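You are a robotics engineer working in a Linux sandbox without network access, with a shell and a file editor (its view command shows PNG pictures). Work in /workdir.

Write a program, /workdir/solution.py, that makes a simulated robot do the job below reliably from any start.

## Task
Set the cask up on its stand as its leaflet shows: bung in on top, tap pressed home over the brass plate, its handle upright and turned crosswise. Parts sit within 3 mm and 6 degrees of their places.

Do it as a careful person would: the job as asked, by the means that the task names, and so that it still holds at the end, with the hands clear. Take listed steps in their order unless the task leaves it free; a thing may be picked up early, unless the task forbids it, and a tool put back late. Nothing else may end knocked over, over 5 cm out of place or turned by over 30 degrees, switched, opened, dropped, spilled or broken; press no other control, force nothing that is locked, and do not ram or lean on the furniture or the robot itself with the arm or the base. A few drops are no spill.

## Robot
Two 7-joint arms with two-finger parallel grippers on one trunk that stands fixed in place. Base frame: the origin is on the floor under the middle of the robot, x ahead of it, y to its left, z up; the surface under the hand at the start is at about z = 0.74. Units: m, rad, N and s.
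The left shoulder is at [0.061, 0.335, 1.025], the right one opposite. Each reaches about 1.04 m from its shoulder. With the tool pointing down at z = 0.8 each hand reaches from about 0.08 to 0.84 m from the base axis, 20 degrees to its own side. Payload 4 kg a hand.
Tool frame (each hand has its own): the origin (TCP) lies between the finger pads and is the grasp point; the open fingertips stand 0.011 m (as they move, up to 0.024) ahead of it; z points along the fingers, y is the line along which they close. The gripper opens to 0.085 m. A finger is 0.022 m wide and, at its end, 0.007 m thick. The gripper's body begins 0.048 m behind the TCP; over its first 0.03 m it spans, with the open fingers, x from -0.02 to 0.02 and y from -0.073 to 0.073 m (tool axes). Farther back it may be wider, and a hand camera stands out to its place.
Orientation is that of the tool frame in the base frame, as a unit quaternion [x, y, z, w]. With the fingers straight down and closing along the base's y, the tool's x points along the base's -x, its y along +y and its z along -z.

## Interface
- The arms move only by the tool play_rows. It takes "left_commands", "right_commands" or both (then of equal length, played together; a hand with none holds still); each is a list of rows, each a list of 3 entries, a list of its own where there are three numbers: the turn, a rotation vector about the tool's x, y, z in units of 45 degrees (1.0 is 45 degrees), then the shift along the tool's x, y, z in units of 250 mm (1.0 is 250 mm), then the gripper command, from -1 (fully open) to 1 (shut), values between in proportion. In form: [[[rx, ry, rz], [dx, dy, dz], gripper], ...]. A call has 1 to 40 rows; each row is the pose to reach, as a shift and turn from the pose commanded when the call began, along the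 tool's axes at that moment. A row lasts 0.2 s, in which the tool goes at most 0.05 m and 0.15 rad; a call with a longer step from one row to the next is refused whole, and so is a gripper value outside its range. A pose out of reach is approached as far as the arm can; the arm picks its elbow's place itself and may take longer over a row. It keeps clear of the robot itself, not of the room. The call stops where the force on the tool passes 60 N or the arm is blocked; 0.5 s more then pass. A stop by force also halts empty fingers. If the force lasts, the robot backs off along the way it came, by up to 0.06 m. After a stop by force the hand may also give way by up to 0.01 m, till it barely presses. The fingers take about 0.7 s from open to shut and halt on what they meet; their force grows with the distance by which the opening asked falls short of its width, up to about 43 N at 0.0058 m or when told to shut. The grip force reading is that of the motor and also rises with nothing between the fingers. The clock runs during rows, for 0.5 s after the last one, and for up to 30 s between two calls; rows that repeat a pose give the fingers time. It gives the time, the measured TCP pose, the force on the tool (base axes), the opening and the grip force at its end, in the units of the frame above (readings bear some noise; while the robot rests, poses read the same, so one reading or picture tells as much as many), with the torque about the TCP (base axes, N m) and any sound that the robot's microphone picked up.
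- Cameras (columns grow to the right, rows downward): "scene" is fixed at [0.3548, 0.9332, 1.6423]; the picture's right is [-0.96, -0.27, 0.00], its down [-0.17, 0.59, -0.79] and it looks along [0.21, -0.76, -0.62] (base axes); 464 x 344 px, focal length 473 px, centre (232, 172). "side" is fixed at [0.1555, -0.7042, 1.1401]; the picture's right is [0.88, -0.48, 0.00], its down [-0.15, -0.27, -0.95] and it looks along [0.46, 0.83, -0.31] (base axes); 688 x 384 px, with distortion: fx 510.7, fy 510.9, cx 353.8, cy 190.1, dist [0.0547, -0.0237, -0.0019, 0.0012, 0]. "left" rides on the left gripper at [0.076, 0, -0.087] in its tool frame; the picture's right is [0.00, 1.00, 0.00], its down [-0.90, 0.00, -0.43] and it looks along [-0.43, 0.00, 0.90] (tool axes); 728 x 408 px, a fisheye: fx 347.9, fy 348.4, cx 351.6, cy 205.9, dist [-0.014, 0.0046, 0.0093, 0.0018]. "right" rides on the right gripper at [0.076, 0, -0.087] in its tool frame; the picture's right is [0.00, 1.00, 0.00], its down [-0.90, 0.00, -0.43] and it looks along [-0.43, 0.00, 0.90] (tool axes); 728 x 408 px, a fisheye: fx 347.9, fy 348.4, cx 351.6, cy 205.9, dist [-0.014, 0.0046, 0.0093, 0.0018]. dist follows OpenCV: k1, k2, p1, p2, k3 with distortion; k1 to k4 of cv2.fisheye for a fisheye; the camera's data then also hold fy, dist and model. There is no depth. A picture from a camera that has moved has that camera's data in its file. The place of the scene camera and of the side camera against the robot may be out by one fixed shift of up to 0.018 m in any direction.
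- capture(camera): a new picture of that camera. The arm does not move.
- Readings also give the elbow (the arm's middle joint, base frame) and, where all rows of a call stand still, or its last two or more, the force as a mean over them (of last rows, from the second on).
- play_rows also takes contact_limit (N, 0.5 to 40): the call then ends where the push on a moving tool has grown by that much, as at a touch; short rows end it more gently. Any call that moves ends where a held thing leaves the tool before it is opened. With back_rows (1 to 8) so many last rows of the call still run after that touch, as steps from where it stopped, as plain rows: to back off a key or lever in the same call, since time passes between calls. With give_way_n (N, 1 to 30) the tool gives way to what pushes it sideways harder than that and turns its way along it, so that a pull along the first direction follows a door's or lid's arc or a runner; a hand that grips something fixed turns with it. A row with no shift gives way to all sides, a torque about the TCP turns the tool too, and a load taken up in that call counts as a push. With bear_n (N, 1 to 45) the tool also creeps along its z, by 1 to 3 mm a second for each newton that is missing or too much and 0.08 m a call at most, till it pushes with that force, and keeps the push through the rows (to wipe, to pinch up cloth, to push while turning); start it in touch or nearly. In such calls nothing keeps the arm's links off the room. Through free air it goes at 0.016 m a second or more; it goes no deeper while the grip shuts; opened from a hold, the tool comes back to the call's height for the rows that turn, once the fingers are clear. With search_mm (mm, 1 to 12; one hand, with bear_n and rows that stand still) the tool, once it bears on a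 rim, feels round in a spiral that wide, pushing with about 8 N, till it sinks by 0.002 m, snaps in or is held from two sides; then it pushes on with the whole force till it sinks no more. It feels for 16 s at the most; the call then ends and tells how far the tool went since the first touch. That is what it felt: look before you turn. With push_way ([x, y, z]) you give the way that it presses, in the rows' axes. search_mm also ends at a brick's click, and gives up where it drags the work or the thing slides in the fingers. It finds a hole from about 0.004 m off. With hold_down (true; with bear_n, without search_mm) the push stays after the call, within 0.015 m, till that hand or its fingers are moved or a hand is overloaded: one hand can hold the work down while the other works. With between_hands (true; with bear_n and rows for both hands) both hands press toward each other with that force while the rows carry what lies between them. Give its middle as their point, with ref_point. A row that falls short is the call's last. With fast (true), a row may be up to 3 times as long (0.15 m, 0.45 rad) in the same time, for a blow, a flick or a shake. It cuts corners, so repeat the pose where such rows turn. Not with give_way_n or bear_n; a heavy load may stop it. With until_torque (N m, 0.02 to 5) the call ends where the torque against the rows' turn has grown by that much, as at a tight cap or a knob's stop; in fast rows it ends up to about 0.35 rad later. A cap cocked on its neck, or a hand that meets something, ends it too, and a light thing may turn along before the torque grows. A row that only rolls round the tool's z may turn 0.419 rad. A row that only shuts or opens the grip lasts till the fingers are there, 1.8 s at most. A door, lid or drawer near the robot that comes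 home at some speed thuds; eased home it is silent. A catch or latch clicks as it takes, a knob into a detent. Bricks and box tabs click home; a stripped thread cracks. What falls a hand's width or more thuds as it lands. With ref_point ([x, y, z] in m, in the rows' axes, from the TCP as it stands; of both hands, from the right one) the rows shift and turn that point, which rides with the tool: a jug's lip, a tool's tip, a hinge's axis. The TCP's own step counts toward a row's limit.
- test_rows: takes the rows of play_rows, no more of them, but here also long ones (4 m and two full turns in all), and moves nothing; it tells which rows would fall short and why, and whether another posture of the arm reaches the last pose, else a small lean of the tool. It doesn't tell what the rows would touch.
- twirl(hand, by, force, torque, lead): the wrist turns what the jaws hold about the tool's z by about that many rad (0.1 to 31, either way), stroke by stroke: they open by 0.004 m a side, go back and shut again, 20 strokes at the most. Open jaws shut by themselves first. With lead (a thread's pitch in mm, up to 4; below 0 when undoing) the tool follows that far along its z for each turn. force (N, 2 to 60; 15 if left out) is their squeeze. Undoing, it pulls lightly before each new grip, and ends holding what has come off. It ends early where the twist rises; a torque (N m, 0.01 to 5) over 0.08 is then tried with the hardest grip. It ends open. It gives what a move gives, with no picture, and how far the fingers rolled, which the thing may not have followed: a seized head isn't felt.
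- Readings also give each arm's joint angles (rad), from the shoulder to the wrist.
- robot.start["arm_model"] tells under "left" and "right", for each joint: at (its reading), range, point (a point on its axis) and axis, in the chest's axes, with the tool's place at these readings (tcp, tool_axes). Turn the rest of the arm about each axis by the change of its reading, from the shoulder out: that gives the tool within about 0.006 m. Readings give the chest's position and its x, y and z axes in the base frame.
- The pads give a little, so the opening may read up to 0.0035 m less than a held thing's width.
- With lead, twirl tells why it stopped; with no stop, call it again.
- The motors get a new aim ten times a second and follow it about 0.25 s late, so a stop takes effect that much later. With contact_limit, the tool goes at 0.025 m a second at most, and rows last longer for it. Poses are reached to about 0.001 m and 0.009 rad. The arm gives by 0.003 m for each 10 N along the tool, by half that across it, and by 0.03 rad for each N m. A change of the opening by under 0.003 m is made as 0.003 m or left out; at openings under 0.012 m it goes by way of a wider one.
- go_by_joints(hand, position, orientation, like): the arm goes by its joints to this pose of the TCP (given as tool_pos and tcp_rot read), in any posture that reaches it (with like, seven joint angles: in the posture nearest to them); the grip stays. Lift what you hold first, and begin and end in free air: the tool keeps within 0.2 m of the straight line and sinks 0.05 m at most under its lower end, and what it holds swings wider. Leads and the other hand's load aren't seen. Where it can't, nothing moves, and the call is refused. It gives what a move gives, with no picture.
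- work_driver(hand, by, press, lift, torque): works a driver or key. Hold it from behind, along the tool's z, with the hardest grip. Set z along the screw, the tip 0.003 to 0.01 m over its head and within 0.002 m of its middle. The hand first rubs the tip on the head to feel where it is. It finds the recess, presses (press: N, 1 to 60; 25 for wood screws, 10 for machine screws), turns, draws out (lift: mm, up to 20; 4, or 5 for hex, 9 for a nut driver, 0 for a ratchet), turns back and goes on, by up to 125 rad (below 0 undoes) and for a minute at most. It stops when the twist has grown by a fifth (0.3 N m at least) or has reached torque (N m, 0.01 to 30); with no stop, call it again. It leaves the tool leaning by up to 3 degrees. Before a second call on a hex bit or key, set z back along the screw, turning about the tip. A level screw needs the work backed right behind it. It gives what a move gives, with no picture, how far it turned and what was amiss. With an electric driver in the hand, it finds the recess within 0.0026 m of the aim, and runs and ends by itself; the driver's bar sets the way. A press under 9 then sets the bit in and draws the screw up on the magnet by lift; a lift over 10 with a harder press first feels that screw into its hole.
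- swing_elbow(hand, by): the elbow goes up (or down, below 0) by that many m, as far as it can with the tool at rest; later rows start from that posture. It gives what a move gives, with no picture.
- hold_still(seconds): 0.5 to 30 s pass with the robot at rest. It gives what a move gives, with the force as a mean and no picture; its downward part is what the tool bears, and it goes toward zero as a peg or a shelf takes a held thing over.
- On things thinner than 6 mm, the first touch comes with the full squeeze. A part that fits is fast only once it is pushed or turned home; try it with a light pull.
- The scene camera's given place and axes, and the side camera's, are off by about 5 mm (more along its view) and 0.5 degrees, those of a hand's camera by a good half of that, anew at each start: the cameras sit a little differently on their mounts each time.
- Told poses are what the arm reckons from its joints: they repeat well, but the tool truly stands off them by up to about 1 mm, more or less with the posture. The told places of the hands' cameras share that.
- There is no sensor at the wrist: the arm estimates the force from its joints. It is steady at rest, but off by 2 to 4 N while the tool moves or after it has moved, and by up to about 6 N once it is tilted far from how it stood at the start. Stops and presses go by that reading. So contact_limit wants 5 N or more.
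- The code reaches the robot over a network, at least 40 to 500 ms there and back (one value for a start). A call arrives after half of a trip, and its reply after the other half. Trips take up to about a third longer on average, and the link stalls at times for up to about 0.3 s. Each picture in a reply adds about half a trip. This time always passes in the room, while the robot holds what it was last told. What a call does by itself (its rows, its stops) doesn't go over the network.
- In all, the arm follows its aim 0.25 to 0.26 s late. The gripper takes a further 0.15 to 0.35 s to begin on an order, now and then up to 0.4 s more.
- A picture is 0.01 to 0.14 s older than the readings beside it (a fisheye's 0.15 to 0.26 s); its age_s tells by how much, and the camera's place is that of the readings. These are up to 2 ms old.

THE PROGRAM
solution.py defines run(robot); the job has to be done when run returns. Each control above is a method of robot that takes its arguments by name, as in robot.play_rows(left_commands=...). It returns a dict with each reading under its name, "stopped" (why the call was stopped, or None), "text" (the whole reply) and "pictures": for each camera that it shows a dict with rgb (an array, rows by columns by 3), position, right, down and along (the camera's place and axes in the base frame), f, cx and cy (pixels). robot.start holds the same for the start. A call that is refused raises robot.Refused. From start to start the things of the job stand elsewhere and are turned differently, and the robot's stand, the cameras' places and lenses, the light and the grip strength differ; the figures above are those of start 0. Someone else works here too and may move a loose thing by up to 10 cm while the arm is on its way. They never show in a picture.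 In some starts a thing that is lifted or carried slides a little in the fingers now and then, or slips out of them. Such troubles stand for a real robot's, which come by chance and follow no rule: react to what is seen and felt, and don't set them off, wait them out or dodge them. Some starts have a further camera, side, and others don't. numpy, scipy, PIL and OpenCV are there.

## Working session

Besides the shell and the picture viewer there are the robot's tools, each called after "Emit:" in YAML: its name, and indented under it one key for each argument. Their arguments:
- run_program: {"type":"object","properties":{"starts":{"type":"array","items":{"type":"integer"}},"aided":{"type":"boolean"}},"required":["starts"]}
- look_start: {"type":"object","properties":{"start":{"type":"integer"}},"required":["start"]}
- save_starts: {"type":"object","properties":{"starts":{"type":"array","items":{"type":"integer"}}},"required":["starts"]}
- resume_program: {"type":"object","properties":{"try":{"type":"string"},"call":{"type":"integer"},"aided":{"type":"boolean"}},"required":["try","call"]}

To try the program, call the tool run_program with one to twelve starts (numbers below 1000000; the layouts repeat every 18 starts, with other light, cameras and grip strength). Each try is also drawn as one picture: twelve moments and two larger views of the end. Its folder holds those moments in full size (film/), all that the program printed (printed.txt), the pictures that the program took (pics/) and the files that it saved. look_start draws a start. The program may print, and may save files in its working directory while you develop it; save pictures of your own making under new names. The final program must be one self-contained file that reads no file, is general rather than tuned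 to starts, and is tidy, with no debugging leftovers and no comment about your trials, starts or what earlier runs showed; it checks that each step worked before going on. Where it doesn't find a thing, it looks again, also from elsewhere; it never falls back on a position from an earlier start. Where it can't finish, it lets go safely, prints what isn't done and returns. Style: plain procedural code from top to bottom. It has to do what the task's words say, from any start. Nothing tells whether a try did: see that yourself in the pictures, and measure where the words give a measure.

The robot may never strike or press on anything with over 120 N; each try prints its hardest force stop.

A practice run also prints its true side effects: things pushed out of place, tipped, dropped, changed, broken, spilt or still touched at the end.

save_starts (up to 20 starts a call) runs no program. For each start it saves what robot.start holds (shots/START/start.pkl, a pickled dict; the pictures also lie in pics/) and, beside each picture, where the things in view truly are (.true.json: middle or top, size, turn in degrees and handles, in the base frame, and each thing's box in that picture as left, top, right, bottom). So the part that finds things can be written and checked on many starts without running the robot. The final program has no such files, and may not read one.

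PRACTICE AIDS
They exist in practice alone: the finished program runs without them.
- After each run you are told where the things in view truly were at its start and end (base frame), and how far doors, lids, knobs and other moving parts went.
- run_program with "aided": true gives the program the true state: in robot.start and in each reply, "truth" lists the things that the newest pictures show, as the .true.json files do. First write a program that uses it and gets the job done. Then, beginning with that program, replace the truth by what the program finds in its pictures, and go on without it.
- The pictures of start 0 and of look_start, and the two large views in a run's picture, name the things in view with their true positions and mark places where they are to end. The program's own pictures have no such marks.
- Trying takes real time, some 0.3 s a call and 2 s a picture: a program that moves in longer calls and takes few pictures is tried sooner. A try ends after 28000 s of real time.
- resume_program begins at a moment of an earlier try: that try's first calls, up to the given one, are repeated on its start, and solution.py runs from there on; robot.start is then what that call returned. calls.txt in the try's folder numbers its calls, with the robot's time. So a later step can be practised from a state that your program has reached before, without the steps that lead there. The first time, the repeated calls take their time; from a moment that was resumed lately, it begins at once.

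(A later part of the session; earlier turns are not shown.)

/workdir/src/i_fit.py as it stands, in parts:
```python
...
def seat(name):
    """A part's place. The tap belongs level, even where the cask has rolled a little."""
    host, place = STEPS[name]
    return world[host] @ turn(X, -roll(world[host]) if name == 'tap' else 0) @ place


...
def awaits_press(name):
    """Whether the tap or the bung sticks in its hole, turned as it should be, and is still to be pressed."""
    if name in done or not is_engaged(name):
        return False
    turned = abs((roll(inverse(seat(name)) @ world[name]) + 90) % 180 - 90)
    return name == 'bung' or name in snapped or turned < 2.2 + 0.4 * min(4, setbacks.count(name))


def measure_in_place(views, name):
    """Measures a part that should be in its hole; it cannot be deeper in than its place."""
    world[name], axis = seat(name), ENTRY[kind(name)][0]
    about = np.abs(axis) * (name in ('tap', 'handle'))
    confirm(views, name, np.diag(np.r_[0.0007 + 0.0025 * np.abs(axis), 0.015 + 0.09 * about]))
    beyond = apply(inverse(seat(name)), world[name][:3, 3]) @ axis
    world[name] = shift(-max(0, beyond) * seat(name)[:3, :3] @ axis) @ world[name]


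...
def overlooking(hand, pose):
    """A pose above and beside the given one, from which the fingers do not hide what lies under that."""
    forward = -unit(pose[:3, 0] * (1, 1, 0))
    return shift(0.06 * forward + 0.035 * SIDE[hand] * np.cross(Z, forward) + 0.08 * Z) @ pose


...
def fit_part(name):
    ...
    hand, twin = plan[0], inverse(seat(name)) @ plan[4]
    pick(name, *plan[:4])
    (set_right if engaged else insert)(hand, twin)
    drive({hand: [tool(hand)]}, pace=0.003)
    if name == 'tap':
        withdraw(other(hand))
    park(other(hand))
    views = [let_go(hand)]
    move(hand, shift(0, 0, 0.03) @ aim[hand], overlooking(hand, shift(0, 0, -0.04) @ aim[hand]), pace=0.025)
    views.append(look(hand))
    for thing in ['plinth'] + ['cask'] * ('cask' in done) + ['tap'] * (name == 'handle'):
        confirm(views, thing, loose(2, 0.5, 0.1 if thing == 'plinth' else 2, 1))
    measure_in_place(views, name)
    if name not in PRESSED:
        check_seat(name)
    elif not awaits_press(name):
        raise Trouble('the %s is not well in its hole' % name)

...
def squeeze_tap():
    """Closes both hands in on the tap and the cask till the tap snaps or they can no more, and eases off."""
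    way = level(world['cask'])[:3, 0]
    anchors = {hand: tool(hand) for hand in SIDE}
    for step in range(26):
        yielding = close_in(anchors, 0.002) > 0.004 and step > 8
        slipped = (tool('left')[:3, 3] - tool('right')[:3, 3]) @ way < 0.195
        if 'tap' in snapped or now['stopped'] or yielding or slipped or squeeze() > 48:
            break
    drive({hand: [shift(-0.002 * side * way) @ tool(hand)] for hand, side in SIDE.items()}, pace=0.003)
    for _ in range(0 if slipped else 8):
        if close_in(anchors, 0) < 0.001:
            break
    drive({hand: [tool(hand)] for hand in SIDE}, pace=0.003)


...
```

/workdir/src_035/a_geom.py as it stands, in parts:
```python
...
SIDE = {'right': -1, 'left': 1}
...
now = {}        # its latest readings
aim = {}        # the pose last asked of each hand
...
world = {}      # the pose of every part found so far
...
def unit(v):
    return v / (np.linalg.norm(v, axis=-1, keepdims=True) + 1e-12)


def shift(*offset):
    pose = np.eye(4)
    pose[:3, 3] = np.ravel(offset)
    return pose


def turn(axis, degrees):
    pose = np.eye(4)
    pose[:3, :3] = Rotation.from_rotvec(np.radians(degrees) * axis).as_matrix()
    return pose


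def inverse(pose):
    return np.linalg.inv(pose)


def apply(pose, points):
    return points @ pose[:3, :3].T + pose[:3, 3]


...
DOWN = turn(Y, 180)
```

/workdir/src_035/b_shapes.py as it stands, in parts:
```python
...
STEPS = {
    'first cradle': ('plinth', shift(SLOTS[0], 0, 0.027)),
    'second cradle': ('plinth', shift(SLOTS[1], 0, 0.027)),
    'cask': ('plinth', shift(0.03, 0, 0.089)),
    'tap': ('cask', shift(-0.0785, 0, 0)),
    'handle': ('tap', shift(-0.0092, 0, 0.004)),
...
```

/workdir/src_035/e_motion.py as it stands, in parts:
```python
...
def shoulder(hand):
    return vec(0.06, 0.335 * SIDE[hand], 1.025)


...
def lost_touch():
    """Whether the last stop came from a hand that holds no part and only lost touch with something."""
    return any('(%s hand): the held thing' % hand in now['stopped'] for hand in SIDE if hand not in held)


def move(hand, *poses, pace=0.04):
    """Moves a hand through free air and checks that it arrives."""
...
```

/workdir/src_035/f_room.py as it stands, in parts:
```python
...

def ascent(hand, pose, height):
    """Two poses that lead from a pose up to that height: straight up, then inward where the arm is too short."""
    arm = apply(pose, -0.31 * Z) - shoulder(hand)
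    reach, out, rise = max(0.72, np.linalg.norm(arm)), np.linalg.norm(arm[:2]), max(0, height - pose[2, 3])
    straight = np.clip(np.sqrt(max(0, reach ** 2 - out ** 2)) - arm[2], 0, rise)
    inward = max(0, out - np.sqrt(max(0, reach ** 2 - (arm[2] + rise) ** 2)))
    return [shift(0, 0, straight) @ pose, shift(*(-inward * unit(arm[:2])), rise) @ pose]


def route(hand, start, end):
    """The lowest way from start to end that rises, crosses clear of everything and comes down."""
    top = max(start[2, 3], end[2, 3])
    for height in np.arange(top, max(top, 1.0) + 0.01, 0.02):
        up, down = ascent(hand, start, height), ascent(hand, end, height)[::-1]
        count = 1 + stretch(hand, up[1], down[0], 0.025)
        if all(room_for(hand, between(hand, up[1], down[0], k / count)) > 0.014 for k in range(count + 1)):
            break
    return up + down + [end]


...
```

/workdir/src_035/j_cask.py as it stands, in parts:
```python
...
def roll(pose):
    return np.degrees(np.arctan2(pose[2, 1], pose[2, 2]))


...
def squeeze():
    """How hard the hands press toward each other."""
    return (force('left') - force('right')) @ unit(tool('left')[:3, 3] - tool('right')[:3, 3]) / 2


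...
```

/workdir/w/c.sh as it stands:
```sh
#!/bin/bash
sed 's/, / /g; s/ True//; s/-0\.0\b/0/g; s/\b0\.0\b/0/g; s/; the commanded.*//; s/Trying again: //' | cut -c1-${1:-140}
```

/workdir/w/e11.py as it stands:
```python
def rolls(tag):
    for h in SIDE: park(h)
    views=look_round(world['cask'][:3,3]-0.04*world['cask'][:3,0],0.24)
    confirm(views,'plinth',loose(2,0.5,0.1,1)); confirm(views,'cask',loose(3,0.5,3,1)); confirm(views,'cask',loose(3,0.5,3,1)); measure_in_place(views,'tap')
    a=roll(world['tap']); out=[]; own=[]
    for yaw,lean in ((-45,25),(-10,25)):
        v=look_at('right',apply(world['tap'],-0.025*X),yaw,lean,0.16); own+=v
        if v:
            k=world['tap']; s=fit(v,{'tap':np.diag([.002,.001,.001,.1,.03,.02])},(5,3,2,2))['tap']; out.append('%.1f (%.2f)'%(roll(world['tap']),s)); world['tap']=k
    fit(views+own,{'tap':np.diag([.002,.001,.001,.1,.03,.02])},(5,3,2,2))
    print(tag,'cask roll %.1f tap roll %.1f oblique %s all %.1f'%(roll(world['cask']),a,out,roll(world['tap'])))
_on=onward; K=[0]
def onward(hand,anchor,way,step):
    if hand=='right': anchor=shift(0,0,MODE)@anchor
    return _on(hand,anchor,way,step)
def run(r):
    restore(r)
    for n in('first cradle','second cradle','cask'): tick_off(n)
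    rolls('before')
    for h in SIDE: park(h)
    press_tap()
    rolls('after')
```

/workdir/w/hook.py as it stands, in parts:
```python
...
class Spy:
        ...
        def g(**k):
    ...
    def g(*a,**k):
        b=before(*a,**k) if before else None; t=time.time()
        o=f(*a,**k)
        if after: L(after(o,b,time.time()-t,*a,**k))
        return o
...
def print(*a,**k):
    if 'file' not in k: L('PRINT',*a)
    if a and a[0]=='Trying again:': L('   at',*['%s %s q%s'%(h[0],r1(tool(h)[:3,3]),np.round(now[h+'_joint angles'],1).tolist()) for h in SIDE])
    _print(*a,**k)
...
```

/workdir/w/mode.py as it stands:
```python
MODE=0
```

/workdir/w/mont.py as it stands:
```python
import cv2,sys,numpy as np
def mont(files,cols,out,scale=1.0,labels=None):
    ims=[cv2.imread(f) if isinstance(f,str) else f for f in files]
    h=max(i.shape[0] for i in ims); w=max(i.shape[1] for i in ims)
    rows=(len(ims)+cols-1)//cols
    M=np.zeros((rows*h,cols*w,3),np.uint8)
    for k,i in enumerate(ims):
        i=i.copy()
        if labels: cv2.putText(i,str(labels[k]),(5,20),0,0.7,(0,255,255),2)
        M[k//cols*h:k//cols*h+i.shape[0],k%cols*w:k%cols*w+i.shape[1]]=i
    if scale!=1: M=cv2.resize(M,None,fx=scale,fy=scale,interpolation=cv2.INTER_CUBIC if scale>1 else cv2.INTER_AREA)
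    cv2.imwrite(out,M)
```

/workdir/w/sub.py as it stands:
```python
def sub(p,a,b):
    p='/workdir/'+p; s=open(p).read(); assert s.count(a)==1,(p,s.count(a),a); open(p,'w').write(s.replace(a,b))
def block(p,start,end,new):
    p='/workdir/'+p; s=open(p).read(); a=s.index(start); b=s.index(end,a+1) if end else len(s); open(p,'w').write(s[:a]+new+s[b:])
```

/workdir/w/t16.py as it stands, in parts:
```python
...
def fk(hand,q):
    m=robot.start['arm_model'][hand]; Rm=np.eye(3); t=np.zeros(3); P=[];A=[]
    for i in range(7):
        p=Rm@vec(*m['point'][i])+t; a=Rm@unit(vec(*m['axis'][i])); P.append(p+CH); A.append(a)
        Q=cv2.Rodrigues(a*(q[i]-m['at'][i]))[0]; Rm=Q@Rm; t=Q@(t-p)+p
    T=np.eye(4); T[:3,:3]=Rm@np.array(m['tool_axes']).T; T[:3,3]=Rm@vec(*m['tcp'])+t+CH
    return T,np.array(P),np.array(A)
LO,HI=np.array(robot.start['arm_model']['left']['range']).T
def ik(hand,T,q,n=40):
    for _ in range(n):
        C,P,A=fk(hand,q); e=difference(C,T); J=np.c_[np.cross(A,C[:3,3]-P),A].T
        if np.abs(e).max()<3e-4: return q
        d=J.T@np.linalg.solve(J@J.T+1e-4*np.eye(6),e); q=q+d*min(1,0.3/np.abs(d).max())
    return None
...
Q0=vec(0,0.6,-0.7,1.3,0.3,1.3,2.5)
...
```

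Emit:
resume_program:
  try: "035_start14"
  call: 328
  aided: true

```text
start 14: the program crashed; ended at 569 s after 67 calls; force stops 0; side effects: none; picture: runs/044_start14/film.png
truly, at the start (base frame, m): cask cradle middle [0.589, -0.05, 0.781], turned -90.0 degrees; cask cradle middle [0.664, -0.05, 0.781], turned -90.0 degrees; small oak cask middle [0.559, 0.37, 0.803], turned -90.0 degrees; tap handle middle [0.415, 0.026, 0.775], turned 164.0 degrees; wooden bung middle [0.444, -0.203, 0.765], turned 86.0 degrees; wooden cask tap middle [0.47, -0.01, 0.761], turned -90.0 degrees; cask plinth middle [0.559, 0.15, 0.759], turned -90.0 degrees; cask work board middle [0.559, 0.15, 0.756], turned -90.0 degrees; cask leaflet middle [0.892, 0.224, 0.873], turned -87.0 degrees
truly, at the end (base frame, m): cask cradle middle [0.549, 0.151, 0.786], turned -90.0 degrees; cask cradle middle [0.629, 0.15, 0.786], turned -90.0 degrees; small oak cask middle [0.589, 0.151, 0.848], turned -90.0 degrees; tap handle middle [0.415, 0.026, 0.775], turned 164.0 degrees; wooden bung middle [0.444, -0.203, 0.765], turned 86.0 degrees; wooden cask tap middle [0.509, 0.15, 0.846], turned -89.0 degrees; cask plinth middle [0.559, 0.151, 0.759], turned -90.0 degrees; cask work board middle [0.559, 0.15, 0.756], turned -90.0 degrees
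before cask roll -0.4 tap roll 0.0 oblique ['-0.6 (0.92)', '1.1 (0.97)'] all -0.6
Traceback (most recent call last):
  File "solution.py", line 2075, in run
    press_tap()
    ~~~~~~~~~^^
  File "solution.py", line 1653, in press_tap
    raise Trouble('the tap has not snapped home')
<run_path>.Trouble: the tap has not snapped home
```

```bash
cd /workdir; for r in 043_start11 044_start14; do echo == $r; grep -e "two" -e advance -e PRESS -e '!!' -e brace runs/$r/log.txt | w/c.sh 170 | sed 's/ *two //'; done
```

```text
== 043_start11
424   brace right [0.296 -0.3308 1.3729] -> [0.313 -0.3641 1.36] q [-0.105 0.66 -0.696 2.515 -2.468 0.431 1.934]
433   brace left [0.4121 0.4061 1.2428] -> [0.438 0.455 1.1621] q [-0.293 1.253 -1.325 1.433 0.709 0.963 2.332]
436   advance left gone 4.5 of 5.0 lag [-0.2 -0.3 0.5] F [-0.9 0 -0.2] moved [-4.5 0 0.1]
442   advance right gone 6.9 of 12.0 lag [5.1 -1.2 0.3] F [-7.6 1.8 2.4] moved [6.9 0.7 -0.4]
444r p [322.3 -18.9 856.2] lag [6.3 -0.8 0.6] F [-9.1 1.6 2.6] l p [530.3 9.3 858.8] lag [-4.5 -1.3 -0.3] F [7.6 -0.4 -0.7]
445r p [322.1 -18.7 856.1] lag [7.5 -0.7 0.9] F [-10.6 0 2.4] l p [529.8 9.6 859.3] lag [-7.0 -2.0 -1.0] F [11.1 0.2 -0.2]
446r p [321.8 -18.6 856.6] lag [8.8 -0.7 0.7] F [-12.8 -0.7 2.9] l p [529.2 8.8 859.4] lag [-9.4 -1.9 -1.8] F [15.6 0.1 -0.6]
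448r p [320.7 -18.5 856.2] lag [10.9 -0.7 1.0] F [-14.8 -0.9 3.2] l p [528.2 9.9 859.5] lag [-11.4 -3.1 -2.6] F [18.6 -0.6 1.6]
449r p [320.5 -18.5 856.3] lag [12.1 -0.7 1.1] F [-16.4 0 3.5] l p [527.9 9.5 859.4] lag [-14.1 -3.6 -3.2] F [21.1 0.4 2.2]
450r p [319.6 -18.4 856.4] lag [14.0 -0.8 1.1] F [-19.5 0.5 3.2] l p [526.8 9.1 859.8] lag [-16.0 -3.8 -4.3] F [24.6 -0.1 2.3]
452r p [318.6 -18.3 856.0] lag [16.1 -1.0 1.6] F [-22.7 -0.7 4.6] l p [525.8 9.5 859.3] lag [-17.9 -4.5 -4.8] F [26.4 0 2.2]
453r p [318.4 -18.5 856.2] lag [17.9 -0.9 1.8] F [-24.8 -0.5 4.3] l p [525.4 9.4 858.9] lag [-19.8 -5.0 -5.0] F [28.6 1.0 2.9]
454r p [318.5 -18.5 856.3] lag [19.7 -0.9 1.9] F [-27.7 -1.4 3.7] l p [525.3 9.4 858.9] lag [-21.9 -5.5 -5.4] F [31.5 0 3.6]
456r p [317.9 -18.6 856.2] lag [22.1 -0.8 2.1] F [-29.9 -0.5 3.6] l p [524.2 9.0 858.8] lag [-22.9 -5.6 -5.6] F [34.9 0.7 4.2]
456     !! 51 ['heard: snap']
458r p [317.3 -20.0 857.3] lag [25.1 0.7 1.2] F [-35.7 -4.7 9.1] l p [520.0 10.7 857.4] lag [-20.4 -7.6 -4.5] F [29.1 4.3 1.4]
460r p [316.5 -19.5 857.1] lag [2.8 -0.5 0.2] F [-5.8 0.7 2.6] l p [519.8 11.0 857.4] lag [-1.8 -0.3 0] F [3.2 0.5 1.2]
461r p [317.3 -18.8 856.7] lag [3.0 -0.5 0.2] F [-5.2 1.3 2.5] l p [521.3 10.2 857.6] lag [-2.3 -1.1 0.5] F [2.6 0.4 -2.2]
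462r p [317.2 -18.3 856.7] lag [4.1 -0.8 0] F [-5.9 0.6 2.9] l p [522.0 9.0 858.3] lag [-2.0 -1.0 0.4] F [2.5 0.2 -1.9]
463r p [318.2 -18.4 857.1] lag [4.1 -0.8 -0.5] F [-5.0 1.5 3.2] l p [522.9 8.1 857.7] lag [-1.9 -0.3 1.0] F [2.6 0 -1.8]
464r p [318.2 -18.6 856.7] lag [4.8 -0.6 -0.5] F [-6.5 0.2 4.9] l p [522.8 8.5 858.5] lag [-1.2 -0.4 0.7] F [2.5 1.5 -1.7]
465r p [319.1 -18.8 856.3] lag [4.6 -0.3 -0.3] F [-7.2 1.0 4.2] l p [523.6 8.8 858.6] lag [-1.3 -0.5 0.6] F [2.3 0.7 -1.4]
466r p [319.3 -18.0 856.4] lag [4.6 -0.9 -0.2] F [-7.1 -0.9 3.6] l p [524.0 8.7 858.4] lag [-1.5 -0.6 0.6] F [3.0 0.4 -1.8]
467r p [318.6 -17.5 856.6] lag [0.7 -0.5 -0.2] F [-0.7 -0.2 1.8] l p [524.2 8.7 857.7] lag [-0.2 0 0.7] F [-0.2 -0.2 -0.9]
467 PRESS snap forces [(-5 3) (-6 2) (-7 2) (-7 3) (-1 0)] cap ([94 65] [45 47])
468     !! 61 ['stopped in row 1 (left hand): the held thing left the tool
== 044_start14
502   brace right [0.377 -0.2999 1.3] -> [0.3922 -0.321 1.2829] q [0.051 0.922 -0.845 1.847 0.183 0.056 -0.785]
512   brace left [0.445 0.452 1.1428] -> [0.4659 0.432 0.979] q [-0.208 1.691 -2.347 0.773 1.611 1.831 2.608]
514   advance left gone 3.7 of 5.0 lag [-0.6 0.7 -0.3] F [-1.6 0.1 -0.8] moved [-3.7 0.3 -0.3]
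520   advance right gone 4.8 of 12.0 lag [3.4 -0.9 0.2] F [-4.8 -1.8 1.5] moved [4.8 0.5 -0.1]
521r p [469.8 131.5 856.5] lag [5.4 -1.4 0.8] F [-7.1 -1.7 1.5] l p [679.1 157.4 860.3] lag [-2.6 0.4 -1.5] F [6.6 0.7 -0.6]
522r p [469.4 131.5 857.4] lag [7.5 -1.7 0.4] F [-9.2 -2.3 1.6] l p [678.6 157.9 860.0] lag [-4.4 -0.3 -1.9] F [9.9 -0.4 0.6]
524r p [468.6 131.4 856.6] lag [10.4 -2.0 0.9] F [-12.7 -3.2 2.0] l p [677.6 158.2 860.8] lag [-5.3 -1.3 -3.2] F [12.6 -1.3 0.2]
525r p [468.9 131.6 856.7] lag [12.7 -2.5 1.2] F [-16.2 -3.5 2.9] l p [677.6 157.8 860.4] lag [-6.8 -1.7 -3.9] F [17.2 -0.9 1.5]
526r p [468.7 131.8 856.4] lag [15.4 -3.1 1.8] F [-18.4 -4.4 2.8] l p [677.6 157.7 860.1] lag [-8.3 -2.1 -4.3] F [19.5 -1.1 1.6]
527r p [468.5 131.5 856.7] lag [18.1 -3.4 2.0] F [-21.1 -4.5 2.0] l p [677.2 157.5 860.1] lag [-9.3 -2.4 -4.9] F [22.7 -1.0 0.8]
528r p [468.6 131.7 856.7] lag [20.7 -3.9 2.2] F [-24.2 -4.5 2.8] l p [676.8 157.3 859.6] lag [-10.2 -2.6 -5.0] F [25.5 -1.2 1.9]
530r p [468.3 131.5 856.3] lag [23.9 -4.2 2.9] F [-27.4 -4.2 3.0] l p [676.5 157.8 860.0] lag [-11.1 -3.2 -5.6] F [28.3 -0.6 1.6]
531r p [468.7 131.1 856.0] lag [26.4 -4.2 3.8] F [-28.6 -3.6 4.7] l p [676.6 158.0 860.1] lag [-12.2 -4.0 -6.2] F [30.4 -0.6 2.8]
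532r p [468.5 130.4 855.4] lag [29.5 -3.6 5.2] F [-29.0 -3.4 5.1] l p [676.1 158.4 860.6] lag [-12.8 -5.1 -7.2] F [30.7 1.2 3.2]
534r p [467.6 130.3 855.6] lag [33.4 -3.0 6.1] F [-30.4 -1.9 5.1] l p [675.4 157.2 861.2] lag [-13.1 -4.8 -8.7] F [32.8 1.4 6.3]
534     !! 49 ['stopped in row 4 (right hand): the arm was blocked
536r p [466.9 130.5 855.7] lag [0 0 0] F [-1.9 0.1 0.7] l p [676.1 157.7 861.4] lag [0 0 0] F [0.9 -1.4 -0.9]
537r p [466.9 130.6 855.2] lag [2.0 -0.1 0.5] F [-3.8 0 1.4] l p [675.7 158.2 861.9] lag [-1.6 -0.5 -0.5] F [3.2 -1.2 -0.1]
539r p [467.4 130.7 856.2] lag [2.5 0.1 0.8] F [-4.7 -0.8 1.8] l p [676.3 157.5 860.3] lag [-1.2 -0.6 -0.7] F [4.5 -1.3 0.6]
540r p [467.9 131.1 856.5] lag [3.0 -0.1 1.2] F [-5.7 -1.7 1.0] l p [677.3 156.4 860.0] lag [-1.2 0.1 -1.1] F [3.7 -2.6 0]
541r p [468.1 131.3 856.9] lag [3.7 -0.4 1.2] F [-6.1 -1.4 1.6] l p [677.7 156.8 859.5] lag [-0.7 0.2 -1.1] F [1.8 -2.8 0.8]
542r p [468.3 131.3 856.9] lag [4.2 -0.6 1.3] F [-6.2 -1.5 1.5] l p [677.7 156.9 859.5] lag [0 0.2 -1.3] F [2.2 -3.0 0.8]
543r p [469.4 130.6 857.2] lag [3.7 -0.1 1.2] F [-6.4 -1.1 1.0] l p [678.6 157.0 858.5] lag [-0.3 0.2 -0.4] F [1.0 -0.9 1.4]
544r p [469.4 130.6 857.1] lag [3.8 0.2 1.2] F [-6.5 -1.1 1.1] l p [678.6 157.1 858.6] lag [-0.2 0.1 0.1] F [1.9 -1.7 0.1]
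544r p [469.0 130.3 856.6] lag [0.4 0.3 0.5] F [-2.7 -0.7 1.5] l p [678.3 157.2 858.5] lag [0.3 -0.1 0.1] F [1.1 -1.5 0.1]
544 PRESS snap False forces [(-6 2) (-6 2) (-6 1) (-6 2) (-3 1)] cap ([460 33] [48 37])
544     !! 58 ['stopped in row 3 (left hand): the held thing left the tool
```

```bash
cd /workdir; cat w/dev.py | head -30; cat w/t16.py | head -50; grep -h brace runs/035_start*/log.txt | grep right | w/c.sh 150; ls shots | head -30 | tr '\n' ' '
```

```text
import sys,glob,pickle,json,time
sys.path.insert(0,'/workdir/w')
from mont import mont
for f in sorted(glob.glob('/workdir/src/[a-y]_*.py')): exec(compile(open(f).read(),f,'exec'))
np.set_printoptions(precision=4,suppress=True,linewidth=170)
mount.update(left=np.eye(4),right=np.eye(4)); bias.update(left=np.zeros(3),right=np.zeros(3))
def toolof(r,h):
    T=np.eye(4); T[:3,:3]=Rotation.from_quat(r[h+'_tcp_rot']).as_matrix(); T[:3,3]=r[h+'_tool_pos']; return T
CM=np.eye(4); _a=np.radians(25.55); CM[:3,:3]=np.array([[0,1,0],[-np.cos(_a),0,-np.sin(_a)],[-np.sin(_a),0,np.cos(_a)]]).T; CM[:3,3]=[0.076,0,-0.0865]
def lv(f,h='right',w=None):
    d=pickle.load(open(glob.glob('/workdir/runs/'+f.replace('/','*/')+'.pkl')[0],'rb'))
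    v=make_view(h,d['pic'],None,w if w is not None else d['r'].get(h+'_width',0.085)); v['tool']=v['told']@inverse(CM); v['truth']=d.get('truth'); return v
def draw(v,names=None,s=2,crop=None):
    im=cv2.resize(np.clip(v['image'],0,255).astype(np.uint8)[:,:,::-1],None,fx=s,fy=s,interpolation=cv2.INTER_CUBIC)
    for n in names or world:
        P,T=visible_outline(v,n,world[n])
        if len(P)==0: continue
        q,nn,o,st=match_edges(v,P,T,2)
        for a,b,c in zip(q,o,st):
            cv2.circle(im,tuple(np.round(((a+0.5)*s-0.5)*16).astype(int)),16,(0,255,0) if c>0.5 and abs(b)<1.3 else (0,0,255),-1,cv2.LINE_AA,4)
    if crop is not None:
        c=project(v,world[crop[0]][:3,3]); r=crop[1]*s; im=cv2.getRectSubPix(im,(2*r,2*r),tuple((c*s).tolist()))
    return im
def ps(T): return '%s %s'%(np.round(T[:3,3]*1000,2),np.round(np.degrees(Rotation.from_matrix(T[:3,:3]).as_rotvec()),2))
def groups(views,name,span=2):
    """mean miss (mm) per edge group as a best shift vector, for tuning sizes"""
    k=kind(name); keep=EDGES[k],SHAPES[k]
    items=[('e',e) for e in keep[1][0]]+[('s',s) for s in keep[1][1]]
    for t,e in items:
        EDGES[k]=e if t=='e' else keep[0][:0]; SHAPES[k]=(keep[1][0],[e] if t=='s' else [])
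exec(open('/workdir/w/dev.py').read())
class R: start=pickle.load(open('/workdir/shots/7/start.pkl','rb'))
robot=R
CH=vec(0,0,1.0248)
def fk(hand,q):
    m=robot.start['arm_model'][hand]; Rm=np.eye(3); t=np.zeros(3); P=[];A=[]
    for i in range(7):
        p=Rm@vec(*m['point'][i])+t; a=Rm@unit(vec(*m['axis'][i])); P.append(p+CH); A.append(a)
        Q=cv2.Rodrigues(a*(q[i]-m['at'][i]))[0]; Rm=Q@Rm; t=Q@(t-p)+p
    T=np.eye(4); T[:3,:3]=Rm@np.array(m['tool_axes']).T; T[:3,3]=Rm@vec(*m['tcp'])+t+CH
    return T,np.array(P),np.array(A)
LO,HI=np.array(robot.start['arm_model']['left']['range']).T
def ik(hand,T,q,n=40):
    for _ in range(n):
        C,P,A=fk(hand,q); e=difference(C,T); J=np.c_[np.cross(A,C[:3,3]-P),A].T
        if np.abs(e).max()<3e-4: return q
        d=J.T@np.linalg.solve(J@J.T+1e-4*np.eye(6),e); q=q+d*min(1,0.3/np.abs(d).max())
    return None
def sweep(hand,T,d,q0):
    q=ik(hand,T,q0)
    if q is None: return []
    out=[]
    for s in(1,-1):
        p=q; last=None
        for _ in range(30):
            C,P,A=fk(hand,p); u=np.cross(A,C[:3,3]-P)@d; g=np.cross(A,(C[:3,3]+P[5])/2-P)@(-12*Z)
            cap=min((9-np.sign(u[i])*g[i])/(abs(u[i])+1e-4) for i in(4,5))
            if ((p>LO+0.1)&(p<HI-0.1)).all() and p[3]>0.3 and P[3,2]>0.98 and p[1]>0 and abs(p[4])<2: out.append((cap,P[3,2],p))
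            n=np.linalg.svd(np.c_[np.cross(A,C[:3,3]-P),A].T)[2][-1]
            n=n*np.sign(n@last) if last is not None else n*s
            last=n; p=ik(hand,T,p+0.12*n,5)
            if p is None: break
    return out
Q0=vec(0,0.6,-0.7,1.3,0.3,1.3,2.5)
def table(hand,x0,poses,d):
    for label,pose,q7 in poses:
        row=[]
        for bx,by in((0.409,0),(0.459,-0.05),(0.459,0.1),(0.509,0),(0.559,0),(0.559,0.05),(0.559,0.15)):
            o=sweep(hand,shift(bx+x0,by,0.848)@pose,d,np.r_[Q0[:6],q7])
            if not o: row.append('   -   '); continue
            b=max(o,key=lambda a:a[0]); top=max(o,key=lambda a:a[1])
            row.append('%2d/%2d%s'%(min(99,b[0]),min(99,top[0]),'%+d'%round((b[1]-top[1])*10)))
        print(label,' '.join(row),flush=True)
if __name__=='__main__':
    P=[]
    for flip in(0,1):
        for lean in (8,):
            for tilt in(0,35,55,70,85):
                P.append(('flip%d lean%d tilt%2d'%(flip,lean,tilt),turn(X,-tilt)@turn(Y,lean)@DOWN@shift(-0.011,0,-0.014)@turn(Z,180*flip),2.5-np.pi*flip))
    table('left',0.105,P,X)
394   brace right [0.3161 -0.3489 1.3578] -> [0.3409 -0.394 1.332] q [-0.199 0.764 -0.86 2.412 -2.438 0.241 2.021]
333   brace right [0.3629 -0.3481 1.3169] -> [0.3309 -0.273 1.342] q [0.227 0.721 -0.204 1.922 -1.297 0.616 0.78]
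475   brace right [0.3779 -0.2749 1.2951] -> [0.4271 -0.3409 1.23] q [-0.009 1.073 -1.025 1.726 0.7 0.255 -1.107]
333   brace right [0.3452 -0.345 1.3342] -> [0.3452 -0.345 1.3342] q [-0.026 0.756 -0.728 2.208 -1.899 0.225 1.401]
406   brace right [0.3629 -0.4069 1.3062] -> [0.402 -0.503 1.1989] q [-0.443 1.159 -1.241 1.958 0.923 0.374 -1.112]
346   brace right [0.3171 -0.426 1.3441] -> [0.3171 -0.426 1.3441] q [-0.332 0.721 -0.714 2.307 -1.367 0.323 1.122]
0 1 10 11 12 13 14 15 16 17 2 3 4 5 6 7 8 9 
```

```bash
cd /workdir; cat > w/t17.py <<'E'
__name__='x'
exec(open('/workdir/w/t16.py').read())
def sweep2(hand,T,d,q0):
    q=ik(hand,T,q0)
    if q is None: return []
    out=[]
    for s in(1,-1):
        p=q; last=None
        for _ in range(45):
            C,P,A=fk(hand,p); u=np.cross(A,C[:3,3]+0.024*C[:3,2]-P)@d; g=np.cross(A,(C[:3,3]+P[5])/2-P)@(-12*Z)
            cap=min((9-np.sign(u[i])*g[i])/(abs(u[i])+1e-4) for i in(4,5))
            if ((p>LO+0.1)&(p<HI-0.1))[[0,1,2,3,5]].all() and p[3]>0.3 and P[3,2]>0.98 and p[1]>0: out.append((cap,P[3,2],p))
            n=np.linalg.svd(np.c_[np.cross(A,C[:3,3]-P),A].T)[2][-1]
            n=n*np.sign(n@last) if last is not None else n*s
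            last=n; p=ik(hand,T,p+0.1*n,5)
            if p is None: break
    return out
print(np.c_[LO,HI].T)
for lean in (5,2):
  for tilt in (5,15,25,35,45,60,75):
    pose=turn(X,tilt)@turn(Y,-lean)@DOWN@turn(Z,5)@shift(0.011,-0.007,-0.0248)@turn(Z,180); row=[]
    for bx,by in((0.409,0),(0.409,0.15),(0.459,-0.05),(0.459,0.1),(0.509,0),(0.559,0),(0.559,0.15)):
        o=sweep2('right',shift(bx-0.0775,by,0.848)@pose,-X,np.r_[Q0[:6],-0.6])
        if not o: row.append('     -      '); continue
        b=max(o,key=lambda a:min(a[0],55)-20*abs(a[1]-1.35)); top=max(o,key=lambda a:a[1])
        row.append('%2d/%2d%+3d q%.1f'%(min(99,b[0]),min(99,top[0]),round((b[1]-top[1])*100),abs(b[2][5])))
    print(lean,'%2d'%tilt,' | '.join(row),flush=True)
E
timeout 550 python3 w/t17.py
```

```text
[[-3.0543 -2.1991 -3.0543  0.0349 -3.0543 -2.042  -3.0543]
 [ 3.0543  2.1991  3.0543  2.5307  3.0543  2.042   3.0543]]
5  5 53/41 +0 q0.6 | 44/41 +0 q0.8 | 51/33 -1 q0.6 | 45/45 +0 q0.8 | 47/33 -1 q0.7 | 44/32 -1 q0.8 | 41/40 +0 q1.0
5 15 55/29 -3 q0.5 | 56/42 +0 q0.6 | 55/27 -4 q0.5 | 56/33 -1 q0.6 | 55/27 -3 q0.6 | 50/27 -3 q0.7 | 46/32 -1 q0.8
5 25 69/29 -7 q0.4 | 65/27 -4 q0.4 | 68/30 -7 q0.4 | 65/26 -5 q0.4 | 65/27 -5 q0.4 | 57/27 -7 q0.5 | 55/27 -3 q0.5
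5 35 57/63 -3 q0.1 | 56/36 -2 q0.0 | 56/54 -6 q0.1 | 99/36 -4 q0.1 | 63/40 -7 q0.2 | 61/35-10 q0.4 | 56/28 -5 q0.3
5 45      -       | 62/51 -2 q0.3 | 87/38 -3 q0.3 | 99/47 -2 q0.3 | 72/42 -3 q0.3 | 52/45 +0 q0.6 | 57/41 -7 q0.1
5 60      -       | 47/30 -3 q0.8 | 59/31 -5 q0.5 | 52/31 -5 q0.6 | 55/31 -5 q0.5 | 57/30 -5 q0.5 | 58/34 -4 q0.5
5 75      -       | 39/28 -4 q1.1 | 60/30-10 q0.5 | 43/29 -6 q0.9 | 56/28-10 q0.5 | 54/27-10 q0.5 | 59/27-10 q0.5
2  5 50/38 +0 q0.7 | 43/41 +0 q0.9 | 49/32 -1 q0.7 | 44/42 +0 q0.8 | 45/32 -1 q0.8 | 43/31 -1 q0.9 | 40/37 +0 q1.1
2 15 55/28 -3 q0.5 | 54/37 +0 q0.6 | 56/27 -3 q0.6 | 54/32 -1 q0.6 | 51/27 -3 q0.6 | 46/27 -4 q0.8 | 45/32 -1 q0.8
2 25 66/28 -7 q0.4 | 65/27 -4 q0.4 | 69/29 -6 q0.4 | 69/26 -4 q0.4 | 56/27 -6 q0.5 | 52/27 -8 q0.6 | 52/27 -4 q0.6
2 35 75/49 -6 q0.1 | 81/32 -4 q0.1 | 59/45 -9 q0.3 | 55/33 -4 q0.1 | 55/36 -9 q0.3 | 58/33-13 q0.5 | 55/27 -7 q0.4
2 45 99/68 -2 q0.3 | 99/51 -2 q0.3 | 68/38 -3 q0.3 | 94/47 -2 q0.3 | 55/43 -1 q0.5 | 60/44-18 q0.5 | 56/37 -9 q0.2
2 60      -       | 49/31 -4 q0.7 | 57/30 -5 q0.5 | 56/31 -5 q0.5 | 59/30 -5 q0.5 | 57/30 -5 q0.5 | 55/35 -3 q0.5
2 75      -       | 41/28 -5 q1.0 | 55/29 -9 q0.5 | 47/28 -8 q0.7 | 55/28-10 q0.5 | 55/27-10 q0.5 | 59/27-10 q0.5
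```

```bash
cd /workdir; sed -i 's/np.roll((45, 35, 55), -(setbacks.count(.tap.) \/\/ 2))/np.roll((20, 28, 12), -setbacks.count(\x27tap\x27))/' src/i_fit.py; grep -n "np.roll" src/i_fit.py; w/mk.sh w/hook.py w/st.py w/e11.py w/mode.py
```

```text
297:    for spin, tilt in product((180, 0), np.roll((20, 28, 12), -setbacks.count('tap'))):
```

Emit:
resume_program:
  try: "035_start14"
  call: 328
  aided: true

```text
start 14: the program ran to its end; ended at 574 s after 72 calls; force stops 0; side effects: none; picture: runs/045_start14/film.png
truly, at the start (base frame, m): cask cradle middle [0.589, -0.05, 0.781], turned -90.0 degrees; cask cradle middle [0.664, -0.05, 0.781], turned -90.0 degrees; small oak cask middle [0.559, 0.37, 0.803], turned -90.0 degrees; tap handle middle [0.415, 0.026, 0.775], turned 164.0 degrees; wooden bung middle [0.444, -0.203, 0.765], turned 86.0 degrees; wooden cask tap middle [0.47, -0.01, 0.761], turned -90.0 degrees; cask plinth middle [0.559, 0.15, 0.759], turned -90.0 degrees; cask work board middle [0.559, 0.15, 0.756], turned -90.0 degrees; cask leaflet middle [0.892, 0.224, 0.873], turned -87.0 degrees
truly, at the end (base frame, m): cask cradle middle [0.549, 0.151, 0.786], turned -90.0 degrees; cask cradle middle [0.629, 0.151, 0.786], turned -90.0 degrees; small oak cask middle [0.589, 0.151, 0.848], turned -91.0 degrees; tap handle middle [0.415, 0.026, 0.775], turned 164.0 degrees; wooden bung middle [0.444, -0.203, 0.765], turned 86.0 degrees; wooden cask tap middle [0.51, 0.152, 0.848], turned -91.0 degrees; cask plinth middle [0.559, 0.151, 0.759], turned -90.0 degrees; cask work board middle [0.559, 0.15, 0.756], turned -90.0 degrees; cask leaflet middle [0.892, 0.224, 0.873], turned -87.0 degrees
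before cask roll -0.3 tap roll 0.3 oblique ['-0.8 (0.94)', '0.8 (0.96)'] all -0.7
after cask roll -0.1 tap roll 1.7 oblique ['-0.5 (0.90)', '0.1 (0.98)'] all -0.2
```

Emit:
resume_program:
  try: "035_start11"
  call: 302
  aided: true

```text
start 11: the program crashed; ended at 472 s after 59 calls; force stops 0; side effects: none; picture: runs/046_start11/film.png
truly, at the start (base frame, m): cask cradle middle [0.439, -0.2, 0.781], turned -90.0 degrees; cask cradle middle [0.514, -0.2, 0.781], turned -90.0 degrees; small oak cask middle [0.409, 0.22, 0.803], turned -90.0 degrees; tap handle middle [0.456, -0.345, 0.775], turned 94.0 degrees; wooden bung middle [0.553, -0.231, 0.765], turned 73.0 degrees; wooden cask tap middle [0.32, -0.16, 0.761], turned -90.0 degrees; cask plinth middle [0.409, 0.0, 0.759], turned -90.0 degrees; cask leaflet middle [0.718, -0.095, 0.873], turned -84.0 degrees; cask work board middle [0.409, 0.0, 0.756], turned -90.0 degrees
truly, at the end (base frame, m): cask cradle middle [0.399, 0.0, 0.786], turned -90.0 degrees; cask cradle middle [0.479, 0.001, 0.786], turned -90.0 degrees; small oak cask middle [0.437, 0.001, 0.848], turned -90.0 degrees; tap handle middle [0.456, -0.345, 0.775], turned 94.0 degrees; wooden bung middle [0.553, -0.231, 0.765], turned 73.0 degrees; wooden cask tap middle [0.358, 0.001, 0.846], turned -91.0 degrees; cask leaflet middle [0.718, -0.095, 0.873], turned -84.0 degrees; sealed tea tin middle [0.454, 0.745, 0.751], turned -90.0 degrees; cask plinth middle [0.409, 0.001, 0.759], turned -90.0 degrees
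before cask roll -1.1 tap roll -0.6 oblique ['-0.8 (0.92)', '0.2 (0.95)'] all -0.7
Traceback (most recent call last):
  File "solution.py", line 2075, in run
    press_tap()
    ~~~~~~~~~^^
  File "solution.py", line 1653, in press_tap
    raise Trouble('the tap has not snapped home')
<run_path>.Trouble: the tap has not snapped home
```

Emit:
resume_program:
  try: "035_start9"
  call: 246
  aided: true

```text
start 9: the program ran to its end; ended at 462 s after 81 calls; force stops 0; side effects: none; picture: runs/047_start9/film.png
truly, at the start (base frame, m): cask cradle middle [0.489, -0.25, 0.781], turned -90.0 degrees; cask cradle middle [0.564, -0.25, 0.781], turned -90.0 degrees; small oak cask middle [0.459, 0.17, 0.803], turned -90.0 degrees; tap handle middle [0.314, -0.067, 0.775], turned -109.0 degrees; wooden bung middle [0.605, -0.224, 0.765], turned -53.0 degrees; wooden cask tap middle [0.37, -0.21, 0.761], turned -90.0 degrees; cask plinth middle [0.459, -0.05, 0.759], turned -90.0 degrees; cask work board middle [0.459, -0.05, 0.756], turned -90.0 degrees; cask leaflet middle [0.827, 0.062, 0.873], turned -94.0 degrees
truly, at the end (base frame, m): cask cradle middle [0.449, -0.049, 0.786], turned -90.0 degrees; cask cradle middle [0.529, -0.049, 0.786], turned -90.0 degrees; small oak cask middle [0.489, -0.049, 0.848], turned -90.0 degrees; tap handle middle [0.314, -0.067, 0.775], turned -109.0 degrees; wooden bung middle [0.605, -0.224, 0.765], turned -53.0 degrees; wooden cask tap middle [0.411, -0.049, 0.848], turned -90.0 degrees; cask plinth middle [0.459, -0.049, 0.759], turned -90.0 degrees; cask work board middle [0.459, -0.05, 0.756], turned -90.0 degrees; sealed tea tin middle [0.504, 0.695, 0.751], turned -90.0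 degrees; chocolate carton middle [0.384, 0.695, 0.75], turned -90.0 degrees
before cask roll -3.3 tap roll -1.5 oblique ['-1.6 (0.98)', '-1.5 (0.99)'] all -1.4
after cask roll -2.9 tap roll -0.5 oblique ['-0.8 (0.94)', '0.1 (0.98)'] all -0.1
```

```bash
cd /workdir; for r in 045 046 047; do grep -h -e PRESS -e '!!' -e "brace right" runs/${r}_*/log.txt | w/c.sh 170; grep -h -B2 -A1 "heard: snap" runs/${r}_*/log.txt | grep two | w/c.sh 170; done
```

```text
498   brace right [0.283 -0.17 1.344] -> [0.317 -0.201 1.3322] q [0.487 0.759 -0.485 1.518 0.264 0.616 -1.1]
523     !! 42 ['heard: snap']
530 PRESS snap forces [(-32 33) (-5 4) (-4 5) (-5 5) (-1 1)] cap ([59 49] [48 37])
522     two r p [468.8 139.8 864.9] lag [20.0 -4.0 2.6] F [-26.0 -4.7 4.4] l p [677.0 158.1 860.8] lag [-10.4 -2.5 -6.1] F [27.9 -1.8 3.0]
523     two r p [468.7 140.1 864.9] lag [22.9 -4.6 3.2] F [-29.3 -5.5 4.6] l p [676.9 157.6 860.8] lag [-11.6 -2.6 -7.0] F [30.9 -1.3 4.2]
524     two r p [469.8 139.1 867.3] lag [24.5 -4.1 1.4] F [-31.5 -7.7 7.2] l p [676.9 157.6 860.7] lag [-12.8 -2.9 -7.7] F [33.2 -1.7 4.9]
421   brace right [0.2149 -0.281 1.413] -> [0.2149 -0.281 1.413] q [0.346 0.405 -0.543 2.227 0.145 0.248 -1.065]
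449     !! 48 ['stopped in row 3 (left hand): the held thing left the tool
454 PRESS snap False forces [(-27 31) (-4 3) (-8 6) (-6 4) (-3 2)] cap ([132 45] [45 47])
376   brace right [0.224 -0.3121 1.4119] -> [0.251 -0.3491 1.399] q [-0.063 0.485 -0.784 2.199 0.33 0.319 -1.016]
406     !! 49 ['heard: snap']
412 PRESS snap forces [(-30 32) (-33 35) (-4 3) (-4 4) (-2 0)] cap ([103 47] [43 45])
405     two r p [367.7 -64.2 864.2] lag [16.4 1.3 2.8] F [-27.4 -2.8 4.7] l p [576.1 -42.3 859.6] lag [-22.2 -7.5 -7.5] F [29.4 1.0 5.8]
406     two r p [367.9 -64.1 863.9] lag [18.3 1.3 3.3] F [-30.3 -3.8 5.5] l p [576.1 -42.0 860.0] lag [-24.1 -8.5 -7.8] F [32.1 1.7 6.3]
408     two r p [368.4 -64.4 865.0] lag [19.8 1.7 2.5] F [-32.8 -4.6 5.0] l p [575.7 -41.9 860.4] lag [-25.7 -9.5 -8.4] F [35.0 1.9 5.4]
```

```bash
cd /workdir; grep -e "two" -e advance -e PRESS -e '!!' runs/046_start11/log.txt | w/c.sh 170 | sed 's/ *two //' | sed -n 6,16p; grep -h "held thing left" runs/0[2-4]*/log.txt | wc -l
```

```text
443r p [318.9 -12.1 863.9] lag [8.3 -0.4 1.1] F [-13.3 0 4.7] l p [526.4 9.0 859.5] lag [-9.6 -3.1 -2.5] F [16.2 0.5 1.6]
444r p [318.7 -12.2 864.4] lag [9.9 -0.3 1.1] F [-16.5 0 4.3] l p [526.6 8.2 858.6] lag [-12.5 -3.2 -2.7] F [20.2 0.6 0.6]
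446r p [318.1 -12.0 864.1] lag [11.8 -0.3 1.5] F [-19.6 -2.0 4.5] l p [525.9 8.9 859.3] lag [-14.4 -4.3 -3.9] F [21.4 -0.3 1.7]
447r p [318.3 -11.8 864.5] lag [13.4 -0.5 1.5] F [-22.4 -1.3 6.2] l p [525.9 8.0 858.2] lag [-16.7 -4.3 -3.8] F [25.9 0.3 2.5]
448r p [318.1 -12.3 864.3] lag [15.3 -0.2 1.7] F [-24.6 -1.5 5.6] l p [525.5 8.6 859.1] lag [-18.6 -5.1 -4.9] F [27.2 1.0 3.0]
449r p [318.3 -12.3 864.4] lag [17.0 0 1.8] F [-27.4 -1.7 7.4] l p [525.6 8.5 858.6] lag [-20.8 -5.7 -5.2] F [31.0 1.3 3.1]
449     !! 48 ['stopped in row 3 (left hand): the held thing left the tool
451r p [317.1 -13.1 863.8] lag [0 0 0] F [-4.2 1.1 2.2] l p [524.7 9.9 856.2] lag [0 0 0] F [2.9 0.1 -1.1]
452r p [317.2 -13.3 863.7] lag [1.9 0.2 0.1] F [-8.3 0.6 4.2] l p [524.3 11.0 856.4] lag [-1.6 -1.1 -0.2] F [5.7 1.4 -1.1]
453r p [317.4 -12.3 863.9] lag [2.2 0.1 0.5] F [-6.2 0.1 2.2] l p [525.0 9.7 857.0] lag [-1.8 -2.1 0.2] F [4.0 0.5 -2.4]
454r p [317.1 -12.3 863.6] lag [0.3 0 0.3] F [-3.2 0.4 1.4] l p [525.2 10.2 856.8] lag [-0.2 -0.5 0.2] F [1.9 -1.6 -2.1]
41
```

```bash
cd /workdir; python3 - <<'E'
exec(open('/workdir/w/sub.py').read())
block('src/f_room.py','def ascent(','def route(','''def drawn_in(hand, pose, reach=0.71):
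    """The pose, moved level toward the shoulder if the wrist would be beyond that reach."""
    arm = apply(pose, -0.31 * Z) - shoulder(hand)
    inward = max(0, np.linalg.norm(arm[:2]) - np.sqrt(max(0, reach ** 2 - arm[2] ** 2)))
    return shift(*(-inward * unit(arm[:2])), 0) @ pose


def ascent(hand, pose, height):
    """Two poses that lead from a pose up to that height: straight up, then inward where the arm is too short."""
    arm = apply(pose, -0.31 * Z) - shoulder(hand)
    reach, rise = max(0.72, np.linalg.norm(arm)), max(0, height - pose[2, 3])
    straight = np.clip(np.sqrt(max(0, reach ** 2 - arm[:2] @ arm[:2])) - arm[2], 0, rise)
    return [shift(0, 0, straight) @ pose, drawn_in(hand, shift(0, 0, rise) @ pose, reach)]


''')
sub('src/i_fit.py','''    """A part's place. The tap belongs level, even where the cask has rolled a little."""
    host, place = STEPS[name]
    return world[host] @ turn(X, -roll(world[host]) if name == 'tap' else 0) @ place
''','''    """A part's place on what bears it."""
    host, place = STEPS[name]
    return world[host] @ place
''')
sub('src/i_fit.py',"turned < 2.2 + 0.4 *","turned < 2.6 + 0.3 *")
sub('src/i_fit.py',"    return shift(0.06 * forward + 0.035 * SIDE[hand] * np.cross(Z, forward) + 0.08 * Z) @ pose",
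"    return drawn_in(hand, shift(0.06 * forward + 0.035 * SIDE[hand] * np.cross(Z, forward) + 0.08 * Z) @ pose)")
sub('src/i_fit.py',"    move(hand, shift(0, 0, 0.03) @ aim[hand], overlooking(hand, shift(0, 0, -0.04) @ aim[hand]), pace=0.025)\n",
"    above = ascent(hand, aim[hand], aim[hand][2, 3] + 0.03)\n    move(hand, *above, overlooking(hand, shift(0, 0, -0.04) @ aim[hand]), pace=0.025)\n")
sub('src/i_fit.py','''        measure_in_place(views, name)
    for name in fitted + ['cask']:
''','''        measure_in_place(views, name)
    if 'bung' in fitted:    # it hides its hole, so the cask's roll shows in where it stands
        aside = apply(inverse(world['cask']), world['bung'][:3, 3])[1]
        world['cask'] = world['cask'] @ turn(X, -np.degrees(aside / 0.054))
    for name in fitted + ['cask']:
''')
sub('src/i_fit.py',"for step in range(26):","for step in range(45):")
sub('src/i_fit.py',"if 'tap' in snapped or now['stopped'] or yielding or slipped or squeeze() > 48:","if 'tap' in snapped or now['stopped'] and not lost_touch() or yielding or slipped or squeeze() > 48:")
E
grep -n "def due" -A6 src/*.py; w/lg.sh 035_start9 540 700 | cut -c1-150 | head -50
```

```text
src/b_shapes.py:144:def due():
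src/b_shapes.py-145-    """The first step that is still to do."""
src/b_shapes.py-146-    return next((name for name in STEPS if name not in done), 'last check')
src/b_shapes.py-147-
src/b_shapes.py-148-
src/b_shapes.py-149-def box_distance(points, middle, half):
src/b_shapes.py-150-    q = np.abs(points - middle) - half
541 plan bung 4s right open 48 hold [0 0 27.2] pick yaw -60 [0 0] goal yaw -15 [-2.5 0.1]
547   refit bung v[70] False 0.11 d [0 0 0] [0 0 0] err [77.0 -66.6 -0.9] tilt 90
547 PRINT Trying again: the bung is not where it was
547    at r [604.7 -225.3 843.2] q[0 0.8 -0.3 1.4 0.3 1.0 1.7] l [450.3 429.8 1060.0] q[-0.7 0.3 -0.6 1.5 0.2 1.4 2.0]
567   refit bung v[71 72 73] False 0.07 d [0 0 0] [0 0 0] err [77.0 -66.6 -0.9] tilt 90
567   search bung: 0.89 (3 views 8s)
567 plan bung 2s none
567 plan bung 1s none
567 plan bung 5s right open 40 hold [16.8 0 0.2] pick yaw -40 [12.8 15.3] goal yaw -90 [20.0 0]
584   refit bung v[74] 0.70 d [-0.1 -0.1 -0.1] [-0.4 -0.4 -0.2] err [0.2 -1.8 -0.1] tilt 90
587   refit bung v[74 75] 0.75 d [0.4 -0.1 0.4] [0 0 -0.5] err [0.6 -1.8 0.3] tilt 90
598   grip v[76] 0.79 0s w 31.3 d [-0.1 0.2 0] [0 -0.3 0] err [-0.1 -1.2 0.5] tilt 89
603   advance right gone 4.4 of 12.0 lag [-0.5 0.3 -3.9] F [-1.7 -1.5 8.5] moved [0.4 -0.4 -4.4]
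608   refit bung v[77] 0.67 d [-1.4 0.9 -0.1] [-1.4 0 0.4] err [0 -0.8 0.3] tilt 90
612 plan bung 1s none
612 plan bung 1s none
612 plan bung 2s right open 48 hold [14.0 0 1.2] pick yaw -90 [18.8 0] goal yaw -90 [20.0 0]
619   refit bung v[78] 0.78 d [0.1 0.1 -0.1] [-0.3 0 0] err [0 -0.7 0.2] tilt 90
622   refit bung v[78 79] 0.76 d [0 -0.1 0] [0.1 0 -0.3] err [0.1 -0.8 0.2] tilt 90
631   grip v[80] 0.80 0s w 31.6 d [0.1 -0.1 0] [0 0.1 0] err [-0.1 -2.0 0.6] tilt 88
637   advance right gone 4.6 of 12.0 lag [-1.0 -0.8 -4.0] F [0.5 -0.4 7.0] moved [0.1 0.1 -4.6]
642   refit bung v[81] 0.71 d [2.4 0.4 -0.1] [-1.0 0 0.1] err [0 -1.9 0] tilt 90
646 plan bung 2s none
646 plan bung 2s none
646 plan bung 2s right open 48 hold [14.0 0 1.2] pick yaw -90 [19.2 0] goal yaw -30 [10.0 17.3]
653   refit bung v[82] 0.75 d [0.3 0 -0.1] [-0.1 0 0.1] err [0.2 -1.9 -0.1] tilt 90
656   refit bung v[82 83] 0.75 d [-0.2 -0.1 0.1] [-0.1 0 -0.4] err [0.1 -2.1 0] tilt 90
668   grip v[84] 0.80 0s w 31.6 d [0.3 -0.6 0.4] [0 0 0] err [0.2 -1.3 0.2] tilt 89
673   advance right gone 4.6 of 12.0 lag [-0.5 -1.0 -3.6] F [0.4 -1.0 7.5] moved [0.3 0.3 -4.6]
678   refit bung v[85] 0.70 d [-1.1 -0.1 0] [-0.5 -1.0 0.1] err [-0.5 -1.5 -0.1] tilt 90
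682   reach right right hand would fall short: row 15 16 17 (row 15: the arm would meet the robot's body; short by 0.03 m and 0.017 rad; another postu
682   reach left left hand would fall short: row 27 28 29 30 31 32 33 34 35 36 (row 27: joint 7 at its end (1 is at the shoulder); short by 0.011 m an
682   reach right right hand would fall short: row 19 20 21 32 36 (row 19: the arm would meet the robot's body; short by 0.03 m and 0.017 rad; no clea
682   reach left left hand would fall short: row 31 32 34 35 (row 31: joint 6 at its end (1 is at the shoulder); short by 0.015 m and 0.14 rad; no cle
682 plan bung 5s none
682   reach right right hand would fall short: row 20 21 22 23 24 25 26 27 28 29 30 31 32 33 34 (row 20: joint 4 at its end (1 is at the shoulder); sh
682 plan bung 2s right open 48 hold [12.7 0 19.0] pick yaw -30 [-22.8 -39.9] goal yaw -90 [45.0 0]
691   refit bung v[86] 0.87 d [0.6 -0.6 0.1] [0 0.1 -1.8] err [0.1 -2.1 0] tilt 90
694   refit bung v[86 87] 0.81 d [0.8 -0.4 -0.2] [0 0 -1.0] err [0.9 -2.5 -0.2] tilt 90
```

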